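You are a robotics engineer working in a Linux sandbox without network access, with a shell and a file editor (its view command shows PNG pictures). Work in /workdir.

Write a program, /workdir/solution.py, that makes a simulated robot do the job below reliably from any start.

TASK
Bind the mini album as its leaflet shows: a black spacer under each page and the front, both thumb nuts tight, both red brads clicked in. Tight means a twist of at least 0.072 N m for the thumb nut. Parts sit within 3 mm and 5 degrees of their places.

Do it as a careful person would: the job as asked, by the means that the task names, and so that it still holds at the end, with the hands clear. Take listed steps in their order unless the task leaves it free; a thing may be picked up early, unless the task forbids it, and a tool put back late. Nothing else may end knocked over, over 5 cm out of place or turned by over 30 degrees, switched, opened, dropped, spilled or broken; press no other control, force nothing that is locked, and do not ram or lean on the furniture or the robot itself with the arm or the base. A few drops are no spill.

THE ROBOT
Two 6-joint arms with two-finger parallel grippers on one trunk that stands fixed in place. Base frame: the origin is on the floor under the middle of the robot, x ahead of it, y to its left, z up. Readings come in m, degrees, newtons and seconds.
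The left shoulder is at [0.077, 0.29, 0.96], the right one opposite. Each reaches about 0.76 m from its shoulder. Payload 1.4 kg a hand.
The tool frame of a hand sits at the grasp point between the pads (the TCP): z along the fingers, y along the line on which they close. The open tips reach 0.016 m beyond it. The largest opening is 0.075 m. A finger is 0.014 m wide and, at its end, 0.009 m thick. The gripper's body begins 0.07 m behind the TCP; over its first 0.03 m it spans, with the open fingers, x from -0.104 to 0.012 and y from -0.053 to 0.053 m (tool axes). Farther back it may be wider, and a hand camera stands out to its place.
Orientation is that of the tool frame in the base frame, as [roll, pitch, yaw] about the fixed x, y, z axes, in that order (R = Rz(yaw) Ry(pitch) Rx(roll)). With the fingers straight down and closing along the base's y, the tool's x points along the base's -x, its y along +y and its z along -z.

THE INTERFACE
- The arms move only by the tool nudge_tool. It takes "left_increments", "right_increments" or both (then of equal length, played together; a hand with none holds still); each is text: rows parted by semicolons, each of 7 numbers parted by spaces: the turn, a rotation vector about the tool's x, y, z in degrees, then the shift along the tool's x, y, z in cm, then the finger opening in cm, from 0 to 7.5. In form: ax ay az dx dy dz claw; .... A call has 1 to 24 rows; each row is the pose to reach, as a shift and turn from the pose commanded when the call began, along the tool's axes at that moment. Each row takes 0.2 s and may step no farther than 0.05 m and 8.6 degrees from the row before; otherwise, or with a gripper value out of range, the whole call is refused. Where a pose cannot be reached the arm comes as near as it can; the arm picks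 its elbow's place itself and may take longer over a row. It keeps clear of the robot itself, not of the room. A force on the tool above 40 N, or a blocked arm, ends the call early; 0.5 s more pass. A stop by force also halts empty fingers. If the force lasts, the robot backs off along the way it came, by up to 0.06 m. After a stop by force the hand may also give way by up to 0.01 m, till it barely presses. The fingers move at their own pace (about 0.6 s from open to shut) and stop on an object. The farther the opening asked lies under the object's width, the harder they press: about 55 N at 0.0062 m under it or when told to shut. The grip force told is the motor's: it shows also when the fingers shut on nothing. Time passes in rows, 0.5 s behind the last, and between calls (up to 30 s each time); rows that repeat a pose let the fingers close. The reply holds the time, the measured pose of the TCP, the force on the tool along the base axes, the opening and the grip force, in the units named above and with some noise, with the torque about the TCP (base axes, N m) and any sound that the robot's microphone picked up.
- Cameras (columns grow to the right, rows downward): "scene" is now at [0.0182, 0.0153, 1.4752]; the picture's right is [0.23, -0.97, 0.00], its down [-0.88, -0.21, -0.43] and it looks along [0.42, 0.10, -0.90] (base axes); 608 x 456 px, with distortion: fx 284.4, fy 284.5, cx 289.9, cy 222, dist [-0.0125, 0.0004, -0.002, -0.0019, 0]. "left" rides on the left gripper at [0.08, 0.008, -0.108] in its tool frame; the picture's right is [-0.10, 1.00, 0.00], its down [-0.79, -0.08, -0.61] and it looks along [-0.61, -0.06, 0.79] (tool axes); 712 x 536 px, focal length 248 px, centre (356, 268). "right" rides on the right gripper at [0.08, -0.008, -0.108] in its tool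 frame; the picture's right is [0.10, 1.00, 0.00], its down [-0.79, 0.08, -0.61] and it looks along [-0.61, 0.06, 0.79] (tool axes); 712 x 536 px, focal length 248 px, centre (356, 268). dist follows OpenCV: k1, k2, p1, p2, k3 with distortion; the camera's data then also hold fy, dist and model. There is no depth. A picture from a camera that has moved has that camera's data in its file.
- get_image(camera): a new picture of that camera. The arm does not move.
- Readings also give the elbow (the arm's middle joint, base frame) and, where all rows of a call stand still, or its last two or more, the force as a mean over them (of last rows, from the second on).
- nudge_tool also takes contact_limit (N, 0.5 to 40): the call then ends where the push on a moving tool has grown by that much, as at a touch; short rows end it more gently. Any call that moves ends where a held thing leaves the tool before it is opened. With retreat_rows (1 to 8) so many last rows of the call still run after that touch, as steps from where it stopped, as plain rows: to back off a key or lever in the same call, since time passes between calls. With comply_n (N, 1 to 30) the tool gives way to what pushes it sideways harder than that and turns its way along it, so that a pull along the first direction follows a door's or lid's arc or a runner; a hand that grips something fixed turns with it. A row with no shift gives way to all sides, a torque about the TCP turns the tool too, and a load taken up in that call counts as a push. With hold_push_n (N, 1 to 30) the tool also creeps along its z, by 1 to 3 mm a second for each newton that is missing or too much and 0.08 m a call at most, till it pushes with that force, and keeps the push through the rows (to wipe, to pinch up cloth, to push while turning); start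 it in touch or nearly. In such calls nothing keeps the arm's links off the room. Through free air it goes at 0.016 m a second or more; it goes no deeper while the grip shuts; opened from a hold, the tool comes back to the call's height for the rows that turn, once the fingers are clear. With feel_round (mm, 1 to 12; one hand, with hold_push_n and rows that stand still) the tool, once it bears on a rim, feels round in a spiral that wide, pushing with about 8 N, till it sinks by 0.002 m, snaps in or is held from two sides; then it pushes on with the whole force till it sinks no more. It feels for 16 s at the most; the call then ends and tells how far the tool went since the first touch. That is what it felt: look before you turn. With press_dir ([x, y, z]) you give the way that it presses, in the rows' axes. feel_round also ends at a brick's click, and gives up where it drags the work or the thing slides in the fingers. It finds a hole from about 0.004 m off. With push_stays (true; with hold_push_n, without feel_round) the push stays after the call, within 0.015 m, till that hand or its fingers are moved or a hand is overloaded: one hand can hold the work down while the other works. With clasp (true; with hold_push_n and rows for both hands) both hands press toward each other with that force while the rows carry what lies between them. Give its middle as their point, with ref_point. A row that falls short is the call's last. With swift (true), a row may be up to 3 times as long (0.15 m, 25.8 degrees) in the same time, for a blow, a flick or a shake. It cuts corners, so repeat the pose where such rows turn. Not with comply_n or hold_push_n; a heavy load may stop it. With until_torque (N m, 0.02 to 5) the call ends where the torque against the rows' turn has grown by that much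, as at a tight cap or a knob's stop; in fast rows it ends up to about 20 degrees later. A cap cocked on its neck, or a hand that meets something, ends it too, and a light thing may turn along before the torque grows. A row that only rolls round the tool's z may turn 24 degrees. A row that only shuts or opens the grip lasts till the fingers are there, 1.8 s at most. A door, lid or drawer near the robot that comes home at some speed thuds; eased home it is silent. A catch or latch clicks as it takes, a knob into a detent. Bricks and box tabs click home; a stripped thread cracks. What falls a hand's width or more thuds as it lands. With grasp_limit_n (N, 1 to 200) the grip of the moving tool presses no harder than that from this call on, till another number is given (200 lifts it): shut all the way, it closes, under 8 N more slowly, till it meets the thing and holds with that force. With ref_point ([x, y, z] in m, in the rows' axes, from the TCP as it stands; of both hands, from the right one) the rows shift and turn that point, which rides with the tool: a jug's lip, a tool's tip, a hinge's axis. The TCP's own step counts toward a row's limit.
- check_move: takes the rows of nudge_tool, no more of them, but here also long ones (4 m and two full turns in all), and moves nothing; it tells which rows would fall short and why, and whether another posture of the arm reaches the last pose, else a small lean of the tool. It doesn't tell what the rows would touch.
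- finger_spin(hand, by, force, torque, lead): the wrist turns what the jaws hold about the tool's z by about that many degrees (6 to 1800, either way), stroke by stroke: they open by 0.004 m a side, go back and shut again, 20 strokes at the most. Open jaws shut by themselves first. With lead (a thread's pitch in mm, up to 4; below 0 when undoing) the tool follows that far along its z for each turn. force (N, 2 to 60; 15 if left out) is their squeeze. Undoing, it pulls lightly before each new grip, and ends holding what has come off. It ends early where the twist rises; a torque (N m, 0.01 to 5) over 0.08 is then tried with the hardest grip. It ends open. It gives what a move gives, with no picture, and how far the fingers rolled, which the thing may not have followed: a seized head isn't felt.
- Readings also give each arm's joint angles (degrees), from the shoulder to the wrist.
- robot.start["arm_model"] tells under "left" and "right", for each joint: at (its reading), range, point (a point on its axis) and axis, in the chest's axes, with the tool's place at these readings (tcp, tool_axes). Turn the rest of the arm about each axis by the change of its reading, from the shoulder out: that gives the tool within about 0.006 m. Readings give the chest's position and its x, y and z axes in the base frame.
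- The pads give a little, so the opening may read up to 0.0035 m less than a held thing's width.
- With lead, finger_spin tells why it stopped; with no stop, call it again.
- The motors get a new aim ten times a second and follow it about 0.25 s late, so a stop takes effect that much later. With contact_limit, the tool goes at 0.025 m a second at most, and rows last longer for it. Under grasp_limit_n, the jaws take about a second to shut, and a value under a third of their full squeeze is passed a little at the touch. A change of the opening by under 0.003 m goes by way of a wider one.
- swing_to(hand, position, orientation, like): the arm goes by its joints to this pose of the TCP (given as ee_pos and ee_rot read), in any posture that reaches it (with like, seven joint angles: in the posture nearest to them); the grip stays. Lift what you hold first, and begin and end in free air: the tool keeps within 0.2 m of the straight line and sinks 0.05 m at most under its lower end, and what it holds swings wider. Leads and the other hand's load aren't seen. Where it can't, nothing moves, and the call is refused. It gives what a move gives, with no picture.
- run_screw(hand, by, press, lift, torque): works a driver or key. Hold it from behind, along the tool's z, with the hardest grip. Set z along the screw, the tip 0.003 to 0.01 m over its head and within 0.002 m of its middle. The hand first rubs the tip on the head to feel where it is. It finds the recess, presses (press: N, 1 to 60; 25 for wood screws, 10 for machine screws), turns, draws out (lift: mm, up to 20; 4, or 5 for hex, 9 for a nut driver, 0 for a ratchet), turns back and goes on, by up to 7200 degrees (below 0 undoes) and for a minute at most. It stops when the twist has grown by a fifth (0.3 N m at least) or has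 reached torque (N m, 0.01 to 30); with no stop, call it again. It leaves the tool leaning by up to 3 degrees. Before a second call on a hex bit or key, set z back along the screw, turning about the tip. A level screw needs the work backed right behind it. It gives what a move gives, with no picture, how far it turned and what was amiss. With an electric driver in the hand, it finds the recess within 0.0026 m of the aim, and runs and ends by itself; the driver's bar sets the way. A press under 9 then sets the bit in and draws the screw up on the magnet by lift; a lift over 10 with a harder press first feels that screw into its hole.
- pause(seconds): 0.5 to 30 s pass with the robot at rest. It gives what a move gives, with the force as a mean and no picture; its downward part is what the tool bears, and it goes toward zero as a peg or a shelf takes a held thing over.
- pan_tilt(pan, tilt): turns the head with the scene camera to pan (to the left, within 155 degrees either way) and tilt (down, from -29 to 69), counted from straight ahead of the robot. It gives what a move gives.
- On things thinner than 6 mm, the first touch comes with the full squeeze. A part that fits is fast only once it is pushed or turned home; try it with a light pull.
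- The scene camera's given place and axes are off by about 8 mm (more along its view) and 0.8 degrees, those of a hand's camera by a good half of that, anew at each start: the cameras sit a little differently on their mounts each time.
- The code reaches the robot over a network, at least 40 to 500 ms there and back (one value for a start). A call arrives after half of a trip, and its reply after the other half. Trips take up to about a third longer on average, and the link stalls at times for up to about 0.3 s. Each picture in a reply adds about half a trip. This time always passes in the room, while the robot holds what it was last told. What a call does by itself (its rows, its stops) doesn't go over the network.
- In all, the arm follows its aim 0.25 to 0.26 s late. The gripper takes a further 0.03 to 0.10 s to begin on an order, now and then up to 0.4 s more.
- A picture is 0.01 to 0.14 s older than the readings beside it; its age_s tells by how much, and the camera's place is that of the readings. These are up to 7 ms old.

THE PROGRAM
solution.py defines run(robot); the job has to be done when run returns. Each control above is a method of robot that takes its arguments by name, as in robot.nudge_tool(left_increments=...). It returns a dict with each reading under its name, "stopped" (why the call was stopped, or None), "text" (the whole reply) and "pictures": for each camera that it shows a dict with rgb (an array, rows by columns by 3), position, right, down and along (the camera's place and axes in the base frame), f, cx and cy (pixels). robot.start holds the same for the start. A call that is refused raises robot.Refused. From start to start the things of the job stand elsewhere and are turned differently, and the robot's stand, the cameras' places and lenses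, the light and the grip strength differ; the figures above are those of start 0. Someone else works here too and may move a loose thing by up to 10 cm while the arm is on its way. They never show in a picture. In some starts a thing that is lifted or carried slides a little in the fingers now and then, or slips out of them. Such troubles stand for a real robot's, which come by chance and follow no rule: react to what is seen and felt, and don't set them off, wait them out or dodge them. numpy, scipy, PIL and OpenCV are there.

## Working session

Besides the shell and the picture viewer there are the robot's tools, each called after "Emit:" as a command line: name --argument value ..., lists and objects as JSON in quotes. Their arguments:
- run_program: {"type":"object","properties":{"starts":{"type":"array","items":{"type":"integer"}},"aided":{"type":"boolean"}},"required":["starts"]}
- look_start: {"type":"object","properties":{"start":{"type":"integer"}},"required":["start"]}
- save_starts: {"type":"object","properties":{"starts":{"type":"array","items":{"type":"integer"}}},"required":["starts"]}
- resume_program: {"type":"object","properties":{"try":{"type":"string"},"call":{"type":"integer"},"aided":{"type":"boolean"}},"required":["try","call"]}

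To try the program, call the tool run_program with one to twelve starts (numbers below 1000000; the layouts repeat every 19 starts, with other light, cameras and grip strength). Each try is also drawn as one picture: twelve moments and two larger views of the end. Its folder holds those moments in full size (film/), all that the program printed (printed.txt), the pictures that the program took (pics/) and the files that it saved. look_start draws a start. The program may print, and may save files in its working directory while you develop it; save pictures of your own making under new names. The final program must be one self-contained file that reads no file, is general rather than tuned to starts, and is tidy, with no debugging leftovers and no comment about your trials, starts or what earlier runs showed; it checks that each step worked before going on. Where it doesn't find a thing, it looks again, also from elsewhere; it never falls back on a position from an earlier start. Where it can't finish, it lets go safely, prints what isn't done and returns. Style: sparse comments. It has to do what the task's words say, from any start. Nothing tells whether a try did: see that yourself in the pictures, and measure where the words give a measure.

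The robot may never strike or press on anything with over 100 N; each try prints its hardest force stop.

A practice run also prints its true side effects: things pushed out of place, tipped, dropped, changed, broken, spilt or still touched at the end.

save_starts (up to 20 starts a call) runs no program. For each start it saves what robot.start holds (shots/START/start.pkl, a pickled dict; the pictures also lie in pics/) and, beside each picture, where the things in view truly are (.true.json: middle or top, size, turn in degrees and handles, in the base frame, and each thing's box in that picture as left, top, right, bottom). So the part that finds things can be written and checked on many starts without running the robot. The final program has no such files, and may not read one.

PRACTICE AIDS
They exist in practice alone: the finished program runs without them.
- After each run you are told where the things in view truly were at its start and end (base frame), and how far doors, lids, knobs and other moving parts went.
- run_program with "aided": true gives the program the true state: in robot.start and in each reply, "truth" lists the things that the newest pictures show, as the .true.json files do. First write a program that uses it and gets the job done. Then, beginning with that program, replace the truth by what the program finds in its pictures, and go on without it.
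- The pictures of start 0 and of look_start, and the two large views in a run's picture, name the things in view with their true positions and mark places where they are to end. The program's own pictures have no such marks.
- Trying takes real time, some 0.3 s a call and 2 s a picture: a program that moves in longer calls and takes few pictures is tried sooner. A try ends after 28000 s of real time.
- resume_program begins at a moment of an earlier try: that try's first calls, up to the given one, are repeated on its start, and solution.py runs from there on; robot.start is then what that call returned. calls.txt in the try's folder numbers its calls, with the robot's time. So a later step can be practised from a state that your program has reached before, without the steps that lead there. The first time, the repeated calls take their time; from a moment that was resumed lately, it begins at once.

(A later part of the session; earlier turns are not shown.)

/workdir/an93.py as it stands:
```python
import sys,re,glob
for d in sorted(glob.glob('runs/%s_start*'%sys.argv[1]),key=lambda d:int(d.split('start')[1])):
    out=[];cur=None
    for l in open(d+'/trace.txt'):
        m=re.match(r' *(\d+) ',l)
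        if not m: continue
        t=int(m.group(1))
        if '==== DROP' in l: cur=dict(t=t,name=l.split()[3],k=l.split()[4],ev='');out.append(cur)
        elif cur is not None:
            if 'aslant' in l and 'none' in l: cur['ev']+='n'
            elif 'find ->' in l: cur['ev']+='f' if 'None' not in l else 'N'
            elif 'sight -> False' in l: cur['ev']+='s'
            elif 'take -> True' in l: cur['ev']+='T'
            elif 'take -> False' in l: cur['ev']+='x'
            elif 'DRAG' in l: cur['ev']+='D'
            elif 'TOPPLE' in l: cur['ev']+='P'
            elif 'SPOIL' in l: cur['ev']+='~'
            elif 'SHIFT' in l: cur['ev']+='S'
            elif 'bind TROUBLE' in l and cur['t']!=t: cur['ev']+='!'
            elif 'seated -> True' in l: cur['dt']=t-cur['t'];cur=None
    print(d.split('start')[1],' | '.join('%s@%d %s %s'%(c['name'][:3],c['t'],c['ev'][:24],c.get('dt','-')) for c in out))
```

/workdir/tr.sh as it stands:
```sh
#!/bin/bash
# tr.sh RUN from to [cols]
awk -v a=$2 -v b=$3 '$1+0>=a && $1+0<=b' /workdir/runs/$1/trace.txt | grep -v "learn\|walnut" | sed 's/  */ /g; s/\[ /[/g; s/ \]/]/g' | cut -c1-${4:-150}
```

Emit:
run_program --starts '[230,231,232,233,234,235,236,237]'

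```text
start 230: the program ran to its end; ended at 1125 s after 631 calls; force stops 0; side effects: none; picture: runs/031_start230/film.png
truly, at the start (base frame, m): spacer strip middle [0.404, 0.128, 0.76], turned 45.0 degrees; album page middle [0.282, 0.093, 0.761], turned -135.0 degrees; spacer strip middle [0.437, 0.095, 0.76], turned 45.0 degrees; album page middle [0.585, -0.208, 0.761], turned 52.0 degrees; spacer strip middle [0.47, 0.062, 0.76], turned 45.0 degrees; album page middle [0.514, -0.153, 0.761], turned 52.0 degrees; spacer strip middle [0.504, 0.029, 0.76], turned 45.0 degrees; album page middle [0.219, 0.157, 0.761], turned -135.0 degrees; spacer strip middle [0.537, -0.004, 0.76], turned 45.0 degrees; album front middle [0.327, 0.229, 0.759], turned -29.0 degrees; thumb nut middle [0.619, -0.065, 0.752], turned -148.0 degrees; berry brad middle [0.635, -0.005, 0.757], turned -140.0 degrees; thumb nut middle [0.646, -0.097, 0.752], turned -113.0 degrees; berry brad middle [0.667, -0.044, 0.757], turned -140.0 degrees; page rest middle [0.25, 0.125, 0.751], turned -45.0 degrees; cover rest middle [0.327, 0.229, 0.751], turned 61.0 degrees
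truly, at the end (base frame, m): spacer strip middle [0.39, -0.011, 0.785], turned -45.0 degrees; album page middle [0.376, -0.026, 0.767], turned -45.0 degrees; spacer strip middle [0.39, -0.012, 0.779], turned 135.0 degrees; album page middle [0.376, -0.026, 0.772], turned -45.0 degrees; spacer strip middle [0.391, -0.011, 0.774], turned -45.0 degrees; album page middle [0.376, -0.027, 0.778], turned -45.0 degrees; spacer strip middle [0.391, -0.011, 0.768], turned -45.0 degrees; album page middle [0.375, -0.026, 0.784], turned -45.0 degrees; spacer strip middle [0.39, -0.012, 0.762], turned 135.0 degrees; album front middle [0.376, -0.026, 0.789], turned -45.0 degrees; berry brad middle [0.635, -0.005, 0.757], turned -140.0 degrees; berry brad middle [0.667, -0.044, 0.757], turned -140.0 degrees; album back middle [0.376, -0.026, 0.778], turned -45.0 degrees; spacer rest middle [0.47, 0.062, 0.751], turned -45.0 degrees; page rest middle [0.251, 0.125, 0.751], turned -45.0 degrees; page rest middle [0.549, -0.18, 0.751], turned -38.0 degrees
truly, parts that move: red gift box right lid wing turns from 90 (shut) to 0 (open) degrees: 0 at the start, 0 to 0 on the way, 0 at the end; red gift box lid turns from 90 (shut) to 0 (open) degrees: -0 at the start, -0 to -0 on the way, -0 at the end; red gift box right inner wall turns from 90 (shut) to 0 (open) degrees: 0 at the start, 0 to 0 on the way, 0 at the end; red gift box right outer wall turns from 90 (shut) to 0 (open) degrees: -0 at the start, -0 to -0 on the way, -0 at the end; red gift box right back ear turns from 90 (shut) to 0 (open) degrees: 0 at the start, 0 to 0 on the way, 0 at the end; red gift box right wall top turns from 90 (shut) to 0 (open) degrees: -0 at the start, -0 to -0 on the way, -0 at the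 end
DROP spacer 14 100; .
DROP blue 5 229; .
DROP spacer 13 343; .
DROP cream 9 562; .
DROP green 13 773; .
DROP spacer 12 901; .
something is in the way of the fingers
cap; left 4

start 231: the program ran to its end; ended at 1157 s after 582 calls; force stops 0; side effects: none; picture: runs/031_start231/film.png
truly, at the start (base frame, m): spacer strip middle [0.411, 0.158, 0.76], turned 40.0 degrees; album page middle [0.268, 0.111, 0.761], turned -138.0 degrees; spacer strip middle [0.441, 0.122, 0.76], turned 40.0 degrees; album page middle [0.556, -0.195, 0.761], turned 50.0 degrees; spacer strip middle [0.471, 0.086, 0.76], turned 40.0 degrees; album page middle [0.487, -0.137, 0.761], turned 50.0 degrees; spacer strip middle [0.501, 0.05, 0.76], turned 40.0 degrees; album page middle [0.208, 0.178, 0.761], turned -138.0 degrees; spacer strip middle [0.532, 0.014, 0.76], turned 40.0 degrees; album front middle [0.3, 0.264, 0.759], turned -51.0 degrees; thumb nut middle [0.592, -0.1, 0.752], turned -112.0 degrees; berry brad middle [0.637, -0.021, 0.757], turned -139.0 degrees; thumb nut middle [0.652, -0.123, 0.752], turned -115.0 degrees; berry brad middle [0.67, -0.059, 0.757], turned -139.0 degrees; page rest middle [0.238, 0.144, 0.751], turned -48.0 degrees; cover rest middle [0.3, 0.264, 0.751], turned 39.0 degrees
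truly, at the end (base frame, m): spacer strip middle [0.392, -0.011, 0.785], turned -45.0 degrees; album page middle [0.377, -0.026, 0.767], turned -45.0 degrees; album page middle [0.377, -0.026, 0.772], turned -45.0 degrees; spacer strip middle [0.392, -0.011, 0.774], turned -45.0 degrees; album page middle [0.377, -0.026, 0.778], turned -45.0 degrees; album page middle [0.377, -0.025, 0.784], turned -45.0 degrees; spacer strip middle [0.392, -0.011, 0.762], turned -45.0 degrees; album front middle [0.377, -0.025, 0.789], turned -45.0 degrees; berry brad middle [0.637, -0.021, 0.757], turned -139.0 degrees; album back middle [0.377, -0.026, 0.778], turned -45.0 degrees; spacer rest middle [0.472, 0.085, 0.751], turned -50.0 degrees; page rest middle [0.522, -0.166, 0.751], turned -40.0 degrees; page rest middle [0.237, 0.145, 0.751], turned -48.0 degrees; brad block middle [0.653, -0.04, 0.75], turned -49.0 degrees; cover rest middle [0.3, 0.264, 0.751], turned 39.0 degrees; mini album leaflet middle [0.621, 0.209, 0.878], turned -45.0 degrees
truly, parts that move: red gift box right lid wing turns from 90 (shut) to 0 (open) degrees: 0 at the start, 0 to 0 on the way, 0 at the end; red gift box right back ear turns from 90 (shut) to 0 (open) degrees: 0 at the start, 0 to 0 on the way, 0 at the end; red gift box right inner wall turns from 90 (shut) to 0 (open) degrees: 0 at the start, 0 to 0 on the way, 0 at the end; red gift box lid turns from 90 (shut) to 0 (open) degrees: -0 at the start, -0 to -0 on the way, -0 at the end
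DROP spacer 3 103; .
DROP red 14 351; .
DROP cream 20 546; .
DROP spacer 14 674; .
something is in the way of the fingers
DROP green 4 875; .
DROP spacer 19 1008; .
cap; left 4

start 232: the program ran to its end; ended at 999 s after 595 calls; force stops 0; side effects: none; picture: runs/031_start232/film.png
truly, at the start (base frame, m): spacer strip middle [0.398, 0.142, 0.76], turned 51.0 degrees; album page middle [0.276, 0.13, 0.761], turned -129.0 degrees; spacer strip middle [0.434, 0.112, 0.76], turned 51.0 degrees; album page middle [0.574, -0.19, 0.761], turned 41.0 degrees; spacer strip middle [0.471, 0.083, 0.76], turned 51.0 degrees; album page middle [0.514, -0.123, 0.761], turned 41.0 degrees; spacer strip middle [0.507, 0.053, 0.76], turned 51.0 degrees; album page middle [0.206, 0.187, 0.761], turned -129.0 degrees; spacer strip middle [0.543, 0.023, 0.76], turned 51.0 degrees; album front middle [0.33, 0.281, 0.759], turned -74.0 degrees; thumb nut middle [0.582, -0.061, 0.752], turned -139.0 degrees; berry brad middle [0.617, 0.001, 0.757], turned -145.0 degrees; thumb nut middle [0.679, -0.113, 0.752], turned -117.0 degrees; berry brad middle [0.646, -0.04, 0.757], turned -145.0 degrees; page rest middle [0.241, 0.158, 0.751], turned -39.0 degrees; album back middle [0.377, -0.026, 0.778], turned -45.0 degrees
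truly, at the end (base frame, m): spacer strip middle [0.391, -0.012, 0.785], turned -45.0 degrees; album page middle [0.376, -0.027, 0.767], turned -45.0 degrees; spacer strip middle [0.391, -0.011, 0.779], turned -45.0 degrees; album page middle [0.376, -0.026, 0.772], turned -45.0 degrees; spacer strip middle [0.391, -0.011, 0.774], turned -45.0 degrees; album page middle [0.376, -0.026, 0.778], turned -45.0 degrees; album page middle [0.376, -0.026, 0.784], turned -45.0 degrees; spacer strip middle [0.391, -0.012, 0.762], turned -45.0 degrees; album front middle [0.376, -0.026, 0.789], turned -45.0 degrees; berry brad middle [0.617, 0.001, 0.757], turned -145.0 degrees; album back middle [0.376, -0.026, 0.778], turned -45.0 degrees; spacer rest middle [0.47, 0.083, 0.751], turned -40.0 degrees; page rest middle [0.544, -0.156, 0.751], turned -48.0 degrees; page rest middle [0.238, 0.164, 0.751], turned -38.0 degrees; brad block middle [0.631, -0.019, 0.75], turned -55.0 degrees; cover rest middle [0.33, 0.281, 0.751], turned 16.0 degrees
truly, parts that move: red gift box right lid wing turns from 90 (shut) to 0 (open) degrees: 0 at the start, 0 to 0 on the way, 0 at the end; red gift box right back ear turns from 90 (shut) to 0 (open) degrees: 0 at the start, 0 to 0 on the way, 0 at the end; red gift box right inner wall turns from 90 (shut) to 0 (open) degrees: 0 at the start, 0 to 0 on the way, 0 at the end
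DROP spacer 3 87; .
DROP spacer 8 260; .
DROP red 6 381; .
DROP cream 16 530; .
DROP green 18 711; .
DROP front 21 896; .
cap; left 4

start 233: the program ran to its end; ended at 1369 s after 681 calls; force stops 0; side effects: none; picture: runs/031_start233/film.png
truly, at the start (base frame, m): spacer strip middle [0.427, 0.142, 0.76], turned 48.0 degrees; album page middle [0.282, 0.1, 0.761], turned -126.0 degrees; spacer strip middle [0.461, 0.11, 0.76], turned 48.0 degrees; album page middle [0.591, -0.221, 0.761], turned 40.0 degrees; spacer strip middle [0.496, 0.078, 0.76], turned 48.0 degrees; album page middle [0.534, -0.151, 0.761], turned 40.0 degrees; spacer strip middle [0.531, 0.047, 0.76], turned 48.0 degrees; album page middle [0.209, 0.152, 0.761], turned -126.0 degrees; spacer strip middle [0.566, 0.015, 0.76], turned 48.0 degrees; album front middle [0.327, 0.228, 0.759], turned -44.0 degrees; thumb nut middle [0.506, -0.051, 0.752], turned -121.0 degrees; berry brad middle [0.689, -0.055, 0.757], turned -141.0 degrees; thumb nut middle [0.678, -0.125, 0.752], turned -127.0 degrees; berry brad middle [0.721, -0.094, 0.757], turned -141.0 degrees; page rest middle [0.245, 0.126, 0.751], turned -36.0 degrees; cover rest middle [0.327, 0.228, 0.751], turned 46.0 degrees
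truly, at the end (base frame, m): spacer strip middle [0.392, -0.011, 0.785], turned -45.0 degrees; album page middle [0.377, -0.026, 0.767], turned -45.0 degrees; spacer strip middle [0.391, -0.011, 0.779], turned -45.0 degrees; album page middle [0.377, -0.026, 0.772], turned -45.0 degrees; spacer strip middle [0.391, -0.011, 0.774], turned -45.0 degrees; album page middle [0.377, -0.026, 0.778], turned -45.0 degrees; spacer strip middle [0.392, -0.011, 0.768], turned -45.0 degrees; album page middle [0.377, -0.026, 0.784], turned -45.0 degrees; spacer strip middle [0.391, -0.012, 0.762], turned -45.0 degrees; album front middle [0.377, -0.026, 0.789], turned -45.0 degrees; thumb nut middle [0.506, -0.051, 0.752], turned -121.0 degrees; berry brad middle [0.689, -0.055, 0.757], turned -141.0 degrees; album back middle [0.377, -0.026, 0.778], turned -45.0 degrees; spacer rest middle [0.496, 0.078, 0.751], turned -42.0 degrees; page rest middle [0.245, 0.116, 0.751], turned -43.0 degrees; page rest middle [0.563, -0.186, 0.751], turned -50.0 degrees
truly, parts that move: red gift box right lid wing turns from 90 (shut) to 0 (open) degrees: 0 at the start, 0 to 0 on the way, 0 at the end; red gift box right back ear turns from 90 (shut) to 0 (open) degrees: 0 at the start, 0 to 0 on the way, 0 at the end; red gift box right inner wall turns from 90 (shut) to 0 (open) degrees: 0 at the start, 0 to 0 on the way, 0 at the end; red gift box lid turns from 90 (shut) to 0 (open) degrees: -0 at the start, -0 to -0 on the way, -0 at the end; red gift box tuck flap turns from 90 (shut) to 0 (open) degrees: -0 at the start, -0 to -0 on the way, -0 at the end
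DROP red 17 260; .
DROP spacer 21 396; .
the spacer lies out of reach
DROP spacer 19 628; .
DROP green 12 876; .
DROP spacer 17 1010; .
DROP front 7 1156; .
the left arm was stopped: stopped in row 2 (left hand): the held thing left the tool; the commanded pose is now the measured one
cap; left 4

start 234: the program ran to its end; ended at 1032 s after 581 calls; force stops 0; side effects: none; picture: runs/031_start234/film.png
truly, at the start (base frame, m): spacer strip middle [0.42, 0.136, 0.76], turned 45.0 degrees; album page middle [0.266, 0.115, 0.761], turned -136.0 degrees; spacer strip middle [0.453, 0.103, 0.76], turned 45.0 degrees; album page middle [0.572, -0.21, 0.761], turned 42.0 degrees; spacer strip middle [0.487, 0.07, 0.76], turned 45.0 degrees; album page middle [0.512, -0.143, 0.761], turned 42.0 degrees; spacer strip middle [0.52, 0.036, 0.76], turned 45.0 degrees; album page middle [0.203, 0.18, 0.761], turned -136.0 degrees; spacer strip middle [0.553, 0.003, 0.76], turned 45.0 degrees; album front middle [0.343, 0.235, 0.759], turned -54.0 degrees; thumb nut middle [0.599, -0.056, 0.752], turned -131.0 degrees; thumb nut middle [0.626, 0.015, 0.752], turned -122.0 degrees; page rest middle [0.234, 0.147, 0.751], turned -46.0 degrees; cover rest middle [0.343, 0.235, 0.751], turned 36.0 degrees; album back middle [0.377, -0.026, 0.778], turned -45.0 degrees; spacer rest middle [0.487, 0.07, 0.751], turned -45.0 degrees
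truly, at the end (base frame, m): album page middle [0.376, -0.026, 0.767], turned -45.0 degrees; album page middle [0.376, -0.026, 0.772], turned -45.0 degrees; spacer strip middle [0.391, -0.011, 0.774], turned -45.0 degrees; album page middle [0.376, -0.026, 0.778], turned -45.0 degrees; album page middle [0.376, -0.026, 0.784], turned -45.0 degrees; album front middle [0.376, -0.026, 0.789], turned -45.0 degrees; thumb nut middle [0.626, 0.015, 0.752], turned -122.0 degrees; album back middle [0.377, -0.026, 0.778], turned -45.0 degrees; spacer rest middle [0.489, 0.069, 0.751], turned -46.0 degrees; page rest middle [0.234, 0.147, 0.751], turned -46.0 degrees; page rest middle [0.544, -0.179, 0.751], turned -48.0 degrees; cover rest middle [0.345, 0.237, 0.751], turned 38.0 degrees; mini album leaflet middle [0.621, 0.21, 0.878], turned -45.0 degrees
truly, parts that move: red gift box right lid wing turns from 90 (shut) to 0 (open) degrees: 0 at the start, 0 to 0 on the way, 0 at the end; red gift box lid turns from 90 (shut) to 0 (open) degrees: -0 at the start, -0 to -0 on the way, -0 at the end; red gift box tuck flap turns from 90 (shut) to 0 (open) degrees: -0 at the start, -0 to -0 on the way, -0 at the end; red gift box right inner wall turns from 90 (shut) to 0 (open) degrees: 0 at the start, 0 to 0 on the way, 0 at the end; red gift box right wall top turns from 90 (shut) to 0 (open) degrees: -0 at the start, -0 to -0 on the way, -0 at the end; red gift box right back ear turns from 90 (shut) to 0 (open) degrees: 0 at the start, 0 to 0 on the way, 0 at the end
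DROP spacer 15 89; .
something is in the way of the fingers
the right arm falls short of a pose
the right arm falls short of a pose
something is in the way of the fingers
the right arm falls short of a pose
DROP spacer 15 325; .
DROP red 19 429; .
DROP cream 10 585; .
DROP spacer 2 812; .
DROP front 7 924; .
cap; left 4

start 235: the program ran to its end; ended at 1532 s after 801 calls; force stops 0; side effects: album back tipped; picture: runs/031_start235/film.png
truly, at the start (base frame, m): spacer strip middle [0.422, 0.133, 0.76], turned 48.0 degrees; album page middle [0.257, 0.102, 0.761], turned -153.0 degrees; spacer strip middle [0.458, 0.102, 0.76], turned 48.0 degrees; album page middle [0.579, -0.232, 0.761], turned 46.0 degrees; spacer strip middle [0.493, 0.071, 0.76], turned 48.0 degrees; album page middle [0.514, -0.169, 0.761], turned 46.0 degrees; spacer strip middle [0.528, 0.04, 0.76], turned 48.0 degrees; album page middle [0.217, 0.183, 0.761], turned -153.0 degrees; spacer strip middle [0.563, 0.008, 0.76], turned 48.0 degrees; album front middle [0.339, 0.239, 0.759], turned -36.0 degrees; thumb nut middle [0.486, -0.093, 0.752], turned -125.0 degrees; thumb nut middle [0.608, -0.128, 0.752], turned -150.0 degrees; page rest middle [0.237, 0.142, 0.751], turned -63.0 degrees; cover rest middle [0.339, 0.239, 0.751], turned 54.0 degrees; album back middle [0.377, -0.026, 0.778], turned -45.0 degrees; red gift box right inner wall middle [0.145, 0.279, 0.746], turned to 0.0 degrees (shut 90.0, open 0.0)
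truly, at the end (base frame, m): spacer strip middle [0.387, -0.015, 0.767], turned -29.0 degrees; album page middle [0.383, -0.021, 0.787], turned -29.0 degrees; spacer strip middle [0.404, 0.022, 0.747], turned -46.0 degrees; album page middle [0.387, -0.014, 0.787], turned -29.0 degrees; spacer strip middle [0.381, -0.026, 0.766], turned -29.0 degrees; album page middle [0.391, -0.009, 0.788], turned -29.0 degrees; spacer strip middle [0.384, -0.021, 0.767], turned -29.0 degrees; album page middle [0.399, 0.005, 0.785], turned -30.0 degrees; spacer strip middle [0.391, -0.01, 0.767], turned -29.0 degrees; album front middle [0.339, 0.239, 0.759], turned -36.0 degrees; thumb nut middle [0.486, -0.093, 0.752], turned -125.0 degrees; thumb nut middle [0.608, -0.128, 0.752], turned -150.0 degrees; red gift box right lid wing middle [0.205, 0.432, 0.746], turned to 0.0 degrees (shut 90.0, open 0.0); cover rest middle [0.339, 0.239, 0.751], turned 54.0 degrees; red gift box lid middle [0.14, 0.494, 0.746], turned to -0.0 degrees (shut 90.0, open 0.0); red gift box tuck flap middle [0.19, 0.543, 0.746], turned to -0.0 degrees (shut 90.0, open 0.0)
truly, parts that move: red gift box right inner wall turns from 90 (shut) to 0 (open) degrees: 0 at the start, 0 to 0 on the way, 0 at the end; red gift box right lid wing turns from 90 (shut) to 0 (open) degrees: 0 at the start, 0 to 0 on the way, 0 at the end; red gift box right back ear turns from 90 (shut) to 0 (open) degrees: 0 at the start, 0 to 0 on the way, 0 at the end; red gift box lid turns from 90 (shut) to 0 (open) degrees: -0 at the start, -0 to -0 on the way, -0 at the end; red gift box tuck flap turns from 90 (shut) to 0 (open) degrees: -0 at the start, -0 to -0 on the way, -0 at the end; red gift box right outer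 wall turns from 90 (shut) to 0 (open) degrees: -0 at the start, -0 to -0 on the way, -0 at the end; red gift box right wall top turns from 90 (shut) to 0 (open) degrees: -0 at the start, -0 to -0 on the way, -0 at the end
DROP spacer 17 100; .
something is in the way of the fingers
something is in the way of the fingers
something is in the way of the fingers
the right arm falls short of a pose
the right arm falls short of a pose
something is in the way of the fingers
the right arm falls short of a pose
the right arm falls short of a pose
the right arm falls short of a pose
DROP cream 11 589; .
DROP spacer 17 705; .
something is in the way of the fingers
the right arm falls short of a pose
the right arm falls short of a pose
DROP green 8 1004; .
something is in the way of the fingers
something is in the way of the fingers
something is in the way of the fingers
something is in the way of the fingers
something is in the way of the fingers
the spacer lies out of reach
the right arm was stopped: stopped in row 12 (right hand): the arm was blocked (arm near the robot's body); the commanded pose is now the measured one
the left arm falls short of a pose
the right arm falls short of a pose
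the left arm falls short of a pose
the right arm falls short of a pose
the left arm falls short of a pose
the right arm falls short of a pose
the left arm falls short of a pose
the right arm falls short of a pose
the left arm falls short of a pose
the spacer is not fitted
Not done: spacer, front, nut, nut, brad, brad

start 236: the program ran to its end; ended at 1029 s after 557 calls; force stops 0; side effects: none; picture: runs/031_start236/film.png
truly, at the start (base frame, m): spacer strip middle [0.428, 0.125, 0.76], turned 45.0 degrees; album page middle [0.272, 0.127, 0.761], turned -137.0 degrees; spacer strip middle [0.461, 0.092, 0.76], turned 45.0 degrees; album page middle [0.572, -0.208, 0.761], turned 45.0 degrees; spacer strip middle [0.495, 0.059, 0.76], turned 45.0 degrees; album page middle [0.509, -0.144, 0.761], turned 45.0 degrees; spacer strip middle [0.528, 0.026, 0.76], turned 45.0 degrees; album page middle [0.211, 0.193, 0.761], turned -137.0 degrees; spacer strip middle [0.561, -0.008, 0.76], turned 45.0 degrees; album front middle [0.36, 0.218, 0.759], turned -37.0 degrees; thumb nut middle [0.599, -0.069, 0.752], turned -115.0 degrees; berry brad middle [0.656, -0.053, 0.757], turned -129.0 degrees; thumb nut middle [0.664, -0.159, 0.752], turned -146.0 degrees; berry brad middle [0.694, -0.085, 0.757], turned -129.0 degrees; page rest middle [0.242, 0.16, 0.751], turned -47.0 degrees; cover rest middle [0.36, 0.218, 0.751], turned 53.0 degrees
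truly, at the end (base frame, m): spacer strip middle [0.428, 0.125, 0.76], turned 45.0 degrees; album page middle [0.376, -0.027, 0.767], turned -45.0 degrees; spacer strip middle [0.391, -0.012, 0.78], turned -45.0 degrees; album page middle [0.376, -0.026, 0.772], turned -45.0 degrees; album page middle [0.377, -0.026, 0.778], turned -45.0 degrees; spacer strip middle [0.391, -0.012, 0.768], turned -45.0 degrees; album page middle [0.211, 0.193, 0.761], turned -137.0 degrees; spacer strip middle [0.391, -0.012, 0.762], turned -45.0 degrees; album front middle [0.36, 0.218, 0.759], turned -37.0 degrees; thumb nut middle [0.599, -0.069, 0.752], turned -115.0 degrees; berry brad middle [0.656, -0.053, 0.757], turned -129.0 degrees; thumb nut middle [0.664, -0.159, 0.752], turned -146.0 degrees; berry brad middle [0.694, -0.085, 0.757], turned -129.0 degrees; red gift box right lid wing middle [0.205, 0.432, 0.746], turned to 0.0 degrees (shut 90.0, open 0.0); red gift box right back ear middle [0.158, 0.37, 0.746], turned to 0.0 degrees (shut 90.0, open 0.0); red gift box right inner wall middle [0.145, 0.279, 0.746], turned to 0.0 degrees (shut 90.0, open 0.0)
truly, parts that move: red gift box right lid wing turns from 90 (shut) to 0 (open) degrees: 0 at the start, 0 to 0 on the way, 0 at the end; red gift box right inner wall turns from 90 (shut) to 0 (open) degrees: 0 at the start, 0 to 0 on the way, 0 at the end; red gift box lid turns from 90 (shut) to 0 (open) degrees: -0 at the start, -0 to -0 on the way, -0 at the end; red gift box right back ear turns from 90 (shut) to 0 (open) degrees: 0 at the start, 0 to 0 on the way, 0 at the end
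DROP blue 16 141; .
DROP spacer 14 278; .
DROP spacer 12 446; .
DROP cream 6 564; .
DROP spacer 12 678; .
the green is not fitted
Not done: green, spacer, front, nut, nut, brad, brad

start 237: the program ran to its end; ended at 1139 s after 594 calls; force stops 0; side effects: none; picture: runs/031_start237/film.png
truly, at the start (base frame, m): spacer strip middle [0.411, 0.162, 0.76], turned 44.0 degrees; album page middle [0.268, 0.123, 0.761], turned -140.0 degrees; spacer strip middle [0.444, 0.128, 0.76], turned 44.0 degrees; album page middle [0.563, -0.187, 0.761], turned 49.0 degrees; spacer strip middle [0.476, 0.094, 0.76], turned 44.0 degrees; album page middle [0.495, -0.128, 0.761], turned 49.0 degrees; spacer strip middle [0.509, 0.06, 0.76], turned 44.0 degrees; album page middle [0.21, 0.192, 0.761], turned -140.0 degrees; spacer strip middle [0.541, 0.026, 0.76], turned 44.0 degrees; album front middle [0.319, 0.286, 0.759], turned -37.0 degrees; thumb nut middle [0.596, -0.076, 0.752], turned -132.0 degrees; berry brad middle [0.637, -0.037, 0.757], turned -126.0 degrees; thumb nut middle [0.62, 0.024, 0.752], turned -111.0 degrees; berry brad middle [0.677, -0.067, 0.757], turned -126.0 degrees; cover rest middle [0.319, 0.286, 0.751], turned 53.0 degrees; page rest middle [0.239, 0.157, 0.751], turned -50.0 degrees
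truly, at the end (base frame, m): spacer strip middle [0.392, -0.012, 0.78], turned -44.0 degrees; album page middle [0.377, -0.026, 0.767], turned -44.0 degrees; spacer strip middle [0.456, 0.12, 0.766], turned 44.0 degrees; album page middle [0.376, -0.026, 0.772], turned -45.0 degrees; album page middle [0.377, -0.026, 0.778], turned -44.0 degrees; album page middle [0.301, 0.021, 0.765], turned -117.0 degrees; album front middle [0.319, 0.286, 0.759], turned -37.0 degrees; thumb nut middle [0.596, -0.076, 0.752], turned -132.0 degrees; berry brad middle [0.637, -0.037, 0.757], turned -126.0 degrees; thumb nut middle [0.62, 0.024, 0.752], turned -111.0 degrees; berry brad middle [0.677, -0.067, 0.757], turned -126.0 degrees; red gift box right lid wing middle [0.205, 0.432, 0.746], turned to 0.0 degrees (shut 90.0, open 0.0); cover rest middle [0.319, 0.286, 0.751], turned 53.0 degrees; red gift box lid middle [0.14, 0.493, 0.746], turned to -0.0 degrees (shut 90.0, open 0.0); red gift box tuck flap middle [0.19, 0.543, 0.746], turned to -0.0 degrees (shut 90.0, open 0.0); page rest middle [0.244, 0.152, 0.751], turned -51.0 degrees
truly, parts that move: red gift box right lid wing turns from 90 (shut) to 0 (open) degrees: 0 at the start, 0 to 0 on the way, 0 at the end; red gift box right back ear turns from 90 (shut) to 0 (open) degrees: 0 at the start, 0 to 0 on the way, 0 at the end; red gift box right inner wall turns from 90 (shut) to 0 (open) degrees: 0 at the start, 0 to 0 on the way, 0 at the end; red gift box lid turns from 90 (shut) to 0 (open) degrees: -0 at the start, -0 to -0 on the way, -0 at the end; red gift box tuck flap turns from 90 (shut) to 0 (open) degrees: -0 at the start, -0 to -0 on the way, -0 at the end
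DROP blue 14 146; .
DROP spacer 16 276; .
something is in the way of the fingers
something is in the way of the fingers
DROP red 6 459; .
DROP cream 2 615; .
DROP spacer 6 714; .
the left arm was stopped: stopped in row 15 (left hand): the held thing left the tool; the commanded pose is now the measured one
something is in the way of the fingers
something is in the way of the fingers
something is in the way of the fingers
something is in the way of the fingers
the green lies out of reach
the green lies out of reach
the green lies out of reach
the green lies out of reach
the green lies out of reach
the green lies out of reach
the green lies out of reach
the green lies out of reach
the green lies out of reach
the green lies out of reach
the green lies out of reach
the green lies out of reach
the green lies out of reach
the green lies out of reach
the green lies out of reach
the green lies out of reach
the green lies out of reach
the green is not fitted
Not done: green, spacer, front, nut, nut, brad, brad
```

```bash
cd /workdir && python3 an93.py 031; ./tr.sh 031_start236 740 900 170 | grep -v "lock\| go ->" | head -90
```

```text
230 spa@100 fDfTT 101 | blu@229 fTT 91 | spa@343 fTT 97 | cre@562 fTT 87 | gre@773 fTT 102 | spa@901 f!TT 113
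231 spa@103 fTT 96 | red@351 fTT 117 | cre@546 fTT 98 | spa@674 f!DfTT 132 | gre@875 fTT 100 | spa@1008 fTT 108
232 spa@87 fTT 99 | spa@260 fTT 94 | red@381 fTT 81 | cre@530 fTT 88 | gre@711 fTxT 111 | fro@896 fTT 103
233 red@260 fTT 104 | spa@396 fxxDD!fTT 149 | spa@628 fDfxDfTT 185 | gre@876 fTT 103 | spa@1010 fDfTT 120 | fro@1156 fxxDfx!fDfTT 213
234 spa@89 f!!!!D!DfTT 151 | spa@325 fTT 81 | red@429 fTT 84 | cre@585 fTT 80 | spa@812 fTT 93 | fro@924 fTT 108
235 spa@100 f!!Df!!!!D!D!DfTT 239 | cre@589 fTT 91 | spa@705 f!xxDDfx!!TT 222 | gre@1004 fTT 103
236 blu@141 fTT 103 | spa@278 fTT 90 | spa@446 fTT 91 | cre@564 fTT 92 | spa@678 fTT 95
237 blu@146 fTxT 108 | spa@276 f!!DfxTT 156 | red@459 fTT 82 | cre@615 fTT 74 | spa@714 fTxT 106
 743 grip -> w 14.9 f 42.0
 743 take -> True
 750 o107 black 0.96 120 [-1.24 0.12 0.78 -0.04 0.41 -0.34] 
 750 check -> [-0.29 -12.56 13.78 -0.3 -13.6 14.37]
 752 o108 black 0.94 120 [0.82 0.07 0.56 0.12 -0.32 0.03] 
 752 check -> [-1.24 -0.04 4.4 -1.24 -0.15 4.22]
 752 feel sway [2.5 2.5]
 758 play -> None off [-2.7 -1.27 -4.28] [-0.1 0.65 0.3] F [-0.9, -3.2, 1.2] M [0.06, -0.02, 0.05] w 14.9 f 2.2 
 758 o109 black 0.95 120 [-0.09 -0.06 -0.32 -0.12 -0.25 -0.01] 
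 758 check -> [-0.28 -1.39 -3.22 -0.29 -1.3 -4.31]
 758 feel sway [1.8 1.8]
 763 play -> None off [0.36 0.17 0.69] [-0.16 0.18 0.04] F [0.7, -0.2, 1.0] M [0.03, -0.02, 0.02] w 14.9 f 2.2 
 763 o110 black 0.78 119 [-0.12 0.01 0.04 0.2 0.19 -0.06] 
 763 check -> [-1.62 -0.13 -6.13 -1.63 0.02 -6.64]
 763 feel sway [3.1 3.1]
 770 play -> None off [-0.94 -1.23 -5.47] [-0.21 0.56 -0.07] F [-0.9, -0.8, 0.7] M [0.05, -0.02, -0.04] w 14.9 f 2.2 
 770 o111 black 0.76 119 [0.46 0.06 0.26 0.16 -0.22 -0.01] (9 fits)
 770 check -> [-1.37 -1.08 -11.56 -1.37 -1.19 -12.68]
 772 grip -> w 25.6 f 0.0
 773 o112 black 0.89 177 [-1.17 0.13 -0.98 -0.08 0.58 0.07] 
 773 seated -> True [-1.47 0.36 -1.22 -0.02 0.63 0.04]
 773 bind ==== green call 469
 773 plan -> None
 773 plan -> green w58 cost 20 left grip [-4. 0. 13.] tilt 15
 773 plan -> green w58 cost 26 left grip [-0. 0. 12.] tilt 0
 773 plan -> green w58 cost 26 left grip [-0. 0. 12.] tilt 0
 773 plan -> green w58 cost 20 left grip [-4. 0. 13.] tilt 15
 773 plan -> green w58 cost 27 left grip [-16. 0. 13.] tilt -15
 790 o113 green 0.93 354 [-0. 0. 0.01 -0.03 0. 0.] (8 fits)
 790 o113 photo 1.0 117 [0.01 -0.08 0.18 -0.02 0.05 0.05] 
 790 sight -> True [214.1 197.1 776.5] yaw -136.9 lean 0.5
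 790 take -> False
 790 bind ==== green call 474
 790 plan -> None
 790 plan -> green w58 cost 14 left grip [-4. 0. 13.] tilt 15
 790 plan -> green w58 cost 20 left grip [-0. 0. 12.] tilt 0
 790 plan -> green w58 cost 20 left grip [-0. 0. 12.] tilt 0
 790 plan -> green w58 cost 14 left grip [-4. 0. 13.] tilt 15
 790 plan -> green w58 cost 41 left grip [-55. 0. 12.] tilt 0
 801 o114 green 0.99 420 [-0. 0. 0.01 -0.03 -0.01 -0.] (2 fits)
 801 o114 photo 0.98 161 [0. -0.06 0.18 -0.01 0.01 0.05] 
 801 sight -> True [215.6 198.5 775.8] yaw -136.6 lean 0.4
 801 take -> False
 801 bind ==== green call 478
 801 plan -> None
 801 plan -> green w58 cost 14 left grip [-4. 0. 13.] tilt 15
 801 plan -> green w58 cost 20 left grip [-0. 0. 12.] tilt 0
 801 plan -> green w58 cost 20 left grip [-0. 0. 12.] tilt 0
 801 plan -> green w58 cost 14 left grip [-4. 0. 13.] tilt 15
 801 plan -> green w58 cost 21 left grip [-16. 0. 13.] tilt -15
 812 o115 green 0.93 360 [-0. 0. -0. -0.04 -0. -0.] (8 fits)
 812 o115 photo 0.99 119 [-0.03 -0.08 0.13 -0. 0.02 0.07] 
 812 sight -> True [213.7 196.7 776.6] yaw -137.0 lean 0.5
 812 take -> False
 812 bind ==== green call 482
 812 plan -> None
 812 plan -> green w58 cost 14 left grip [-4. 0. 13.] tilt 15
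 812 plan -> green w58 cost 20 left grip [-0. 0. 12.] tilt 0
 812 plan -> green w58 cost 20 left grip [-0. 0. 12.] tilt 0
 812 plan -> green w58 cost 14 left grip [-4. 0. 13.] tilt 15
 812 plan -> green w58 cost 38 left grip [-48. 0. 12.] tilt 0
 823 o116 green 0.98 410 [0. 0.01 -0.02 -0.02 0.03 0.01] (2 fits)
 823 o116 photo 0.99 153 [-0. -0.05 0.21 0.01 0.01 0.02] 
 823 sight -> True [215.5 197.5 776.] yaw -136.8 lean 0.4
 823 take -> False
 823 bind ==== green call 486
 823 plan -> None
 823 plan -> green w58 cost 14 left grip [-4. 0. 13.] tilt 15
 823 plan -> green w58 cost 20 left grip [-0. 0. 12.] tilt 0
 823 plan -> green w58 cost 20 left grip [-0. 0. 12.] tilt 0
 823 plan -> green w58 cost 14 left grip [-4. 0. 13.] tilt 15
 823 plan -> green w58 cost 21 left grip [-16. 0. 13.] tilt -15
 831 o117 green 0.93 360 [0. 0. 0.01 -0.04 -0.01 -0.] (8 fits)
 831 o117 photo 0.99 119 [-0.01 -0.06 0.13 -0.01 0.02 0.09] 
 831 sight -> True [213.9 197.3 777.] yaw -136.8 lean 0.6
 831 take -> False
 831 bind ==== green call 488
 831 plan -> None
 831 plan -> green w58 cost 14 left grip [-4. 0. 13.] tilt 15
 831 plan -> green w58 cost 20 left grip [-0. 0. 12.] tilt 0
 831 plan -> green w58 cost 20 left grip [-0. 0. 12.] tilt 0
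 831 plan -> green w58 cost 14 left grip [-4. 0. 13.] tilt 15
 831 plan -> green w58 cost 38 left grip [-48. 0. 12.] tilt 0
 840 o118 green 0.97 406 [-0. 0.01 0.01 -0.04 -0.01 -0.01] (2 fits)
 840 o118 photo 0.99 151 [0.03 -0.05 0.22 -0.01 0.06 0.13] 
 840 sight -> True [215.2 197.6 776.] yaw -136.9 lean 0.3
 840 take -> False
 840 bind ==== green call 490
 840 plan -> None
 840 plan -> green w58 cost 14 left grip [-4. 0. 13.] tilt 15
```

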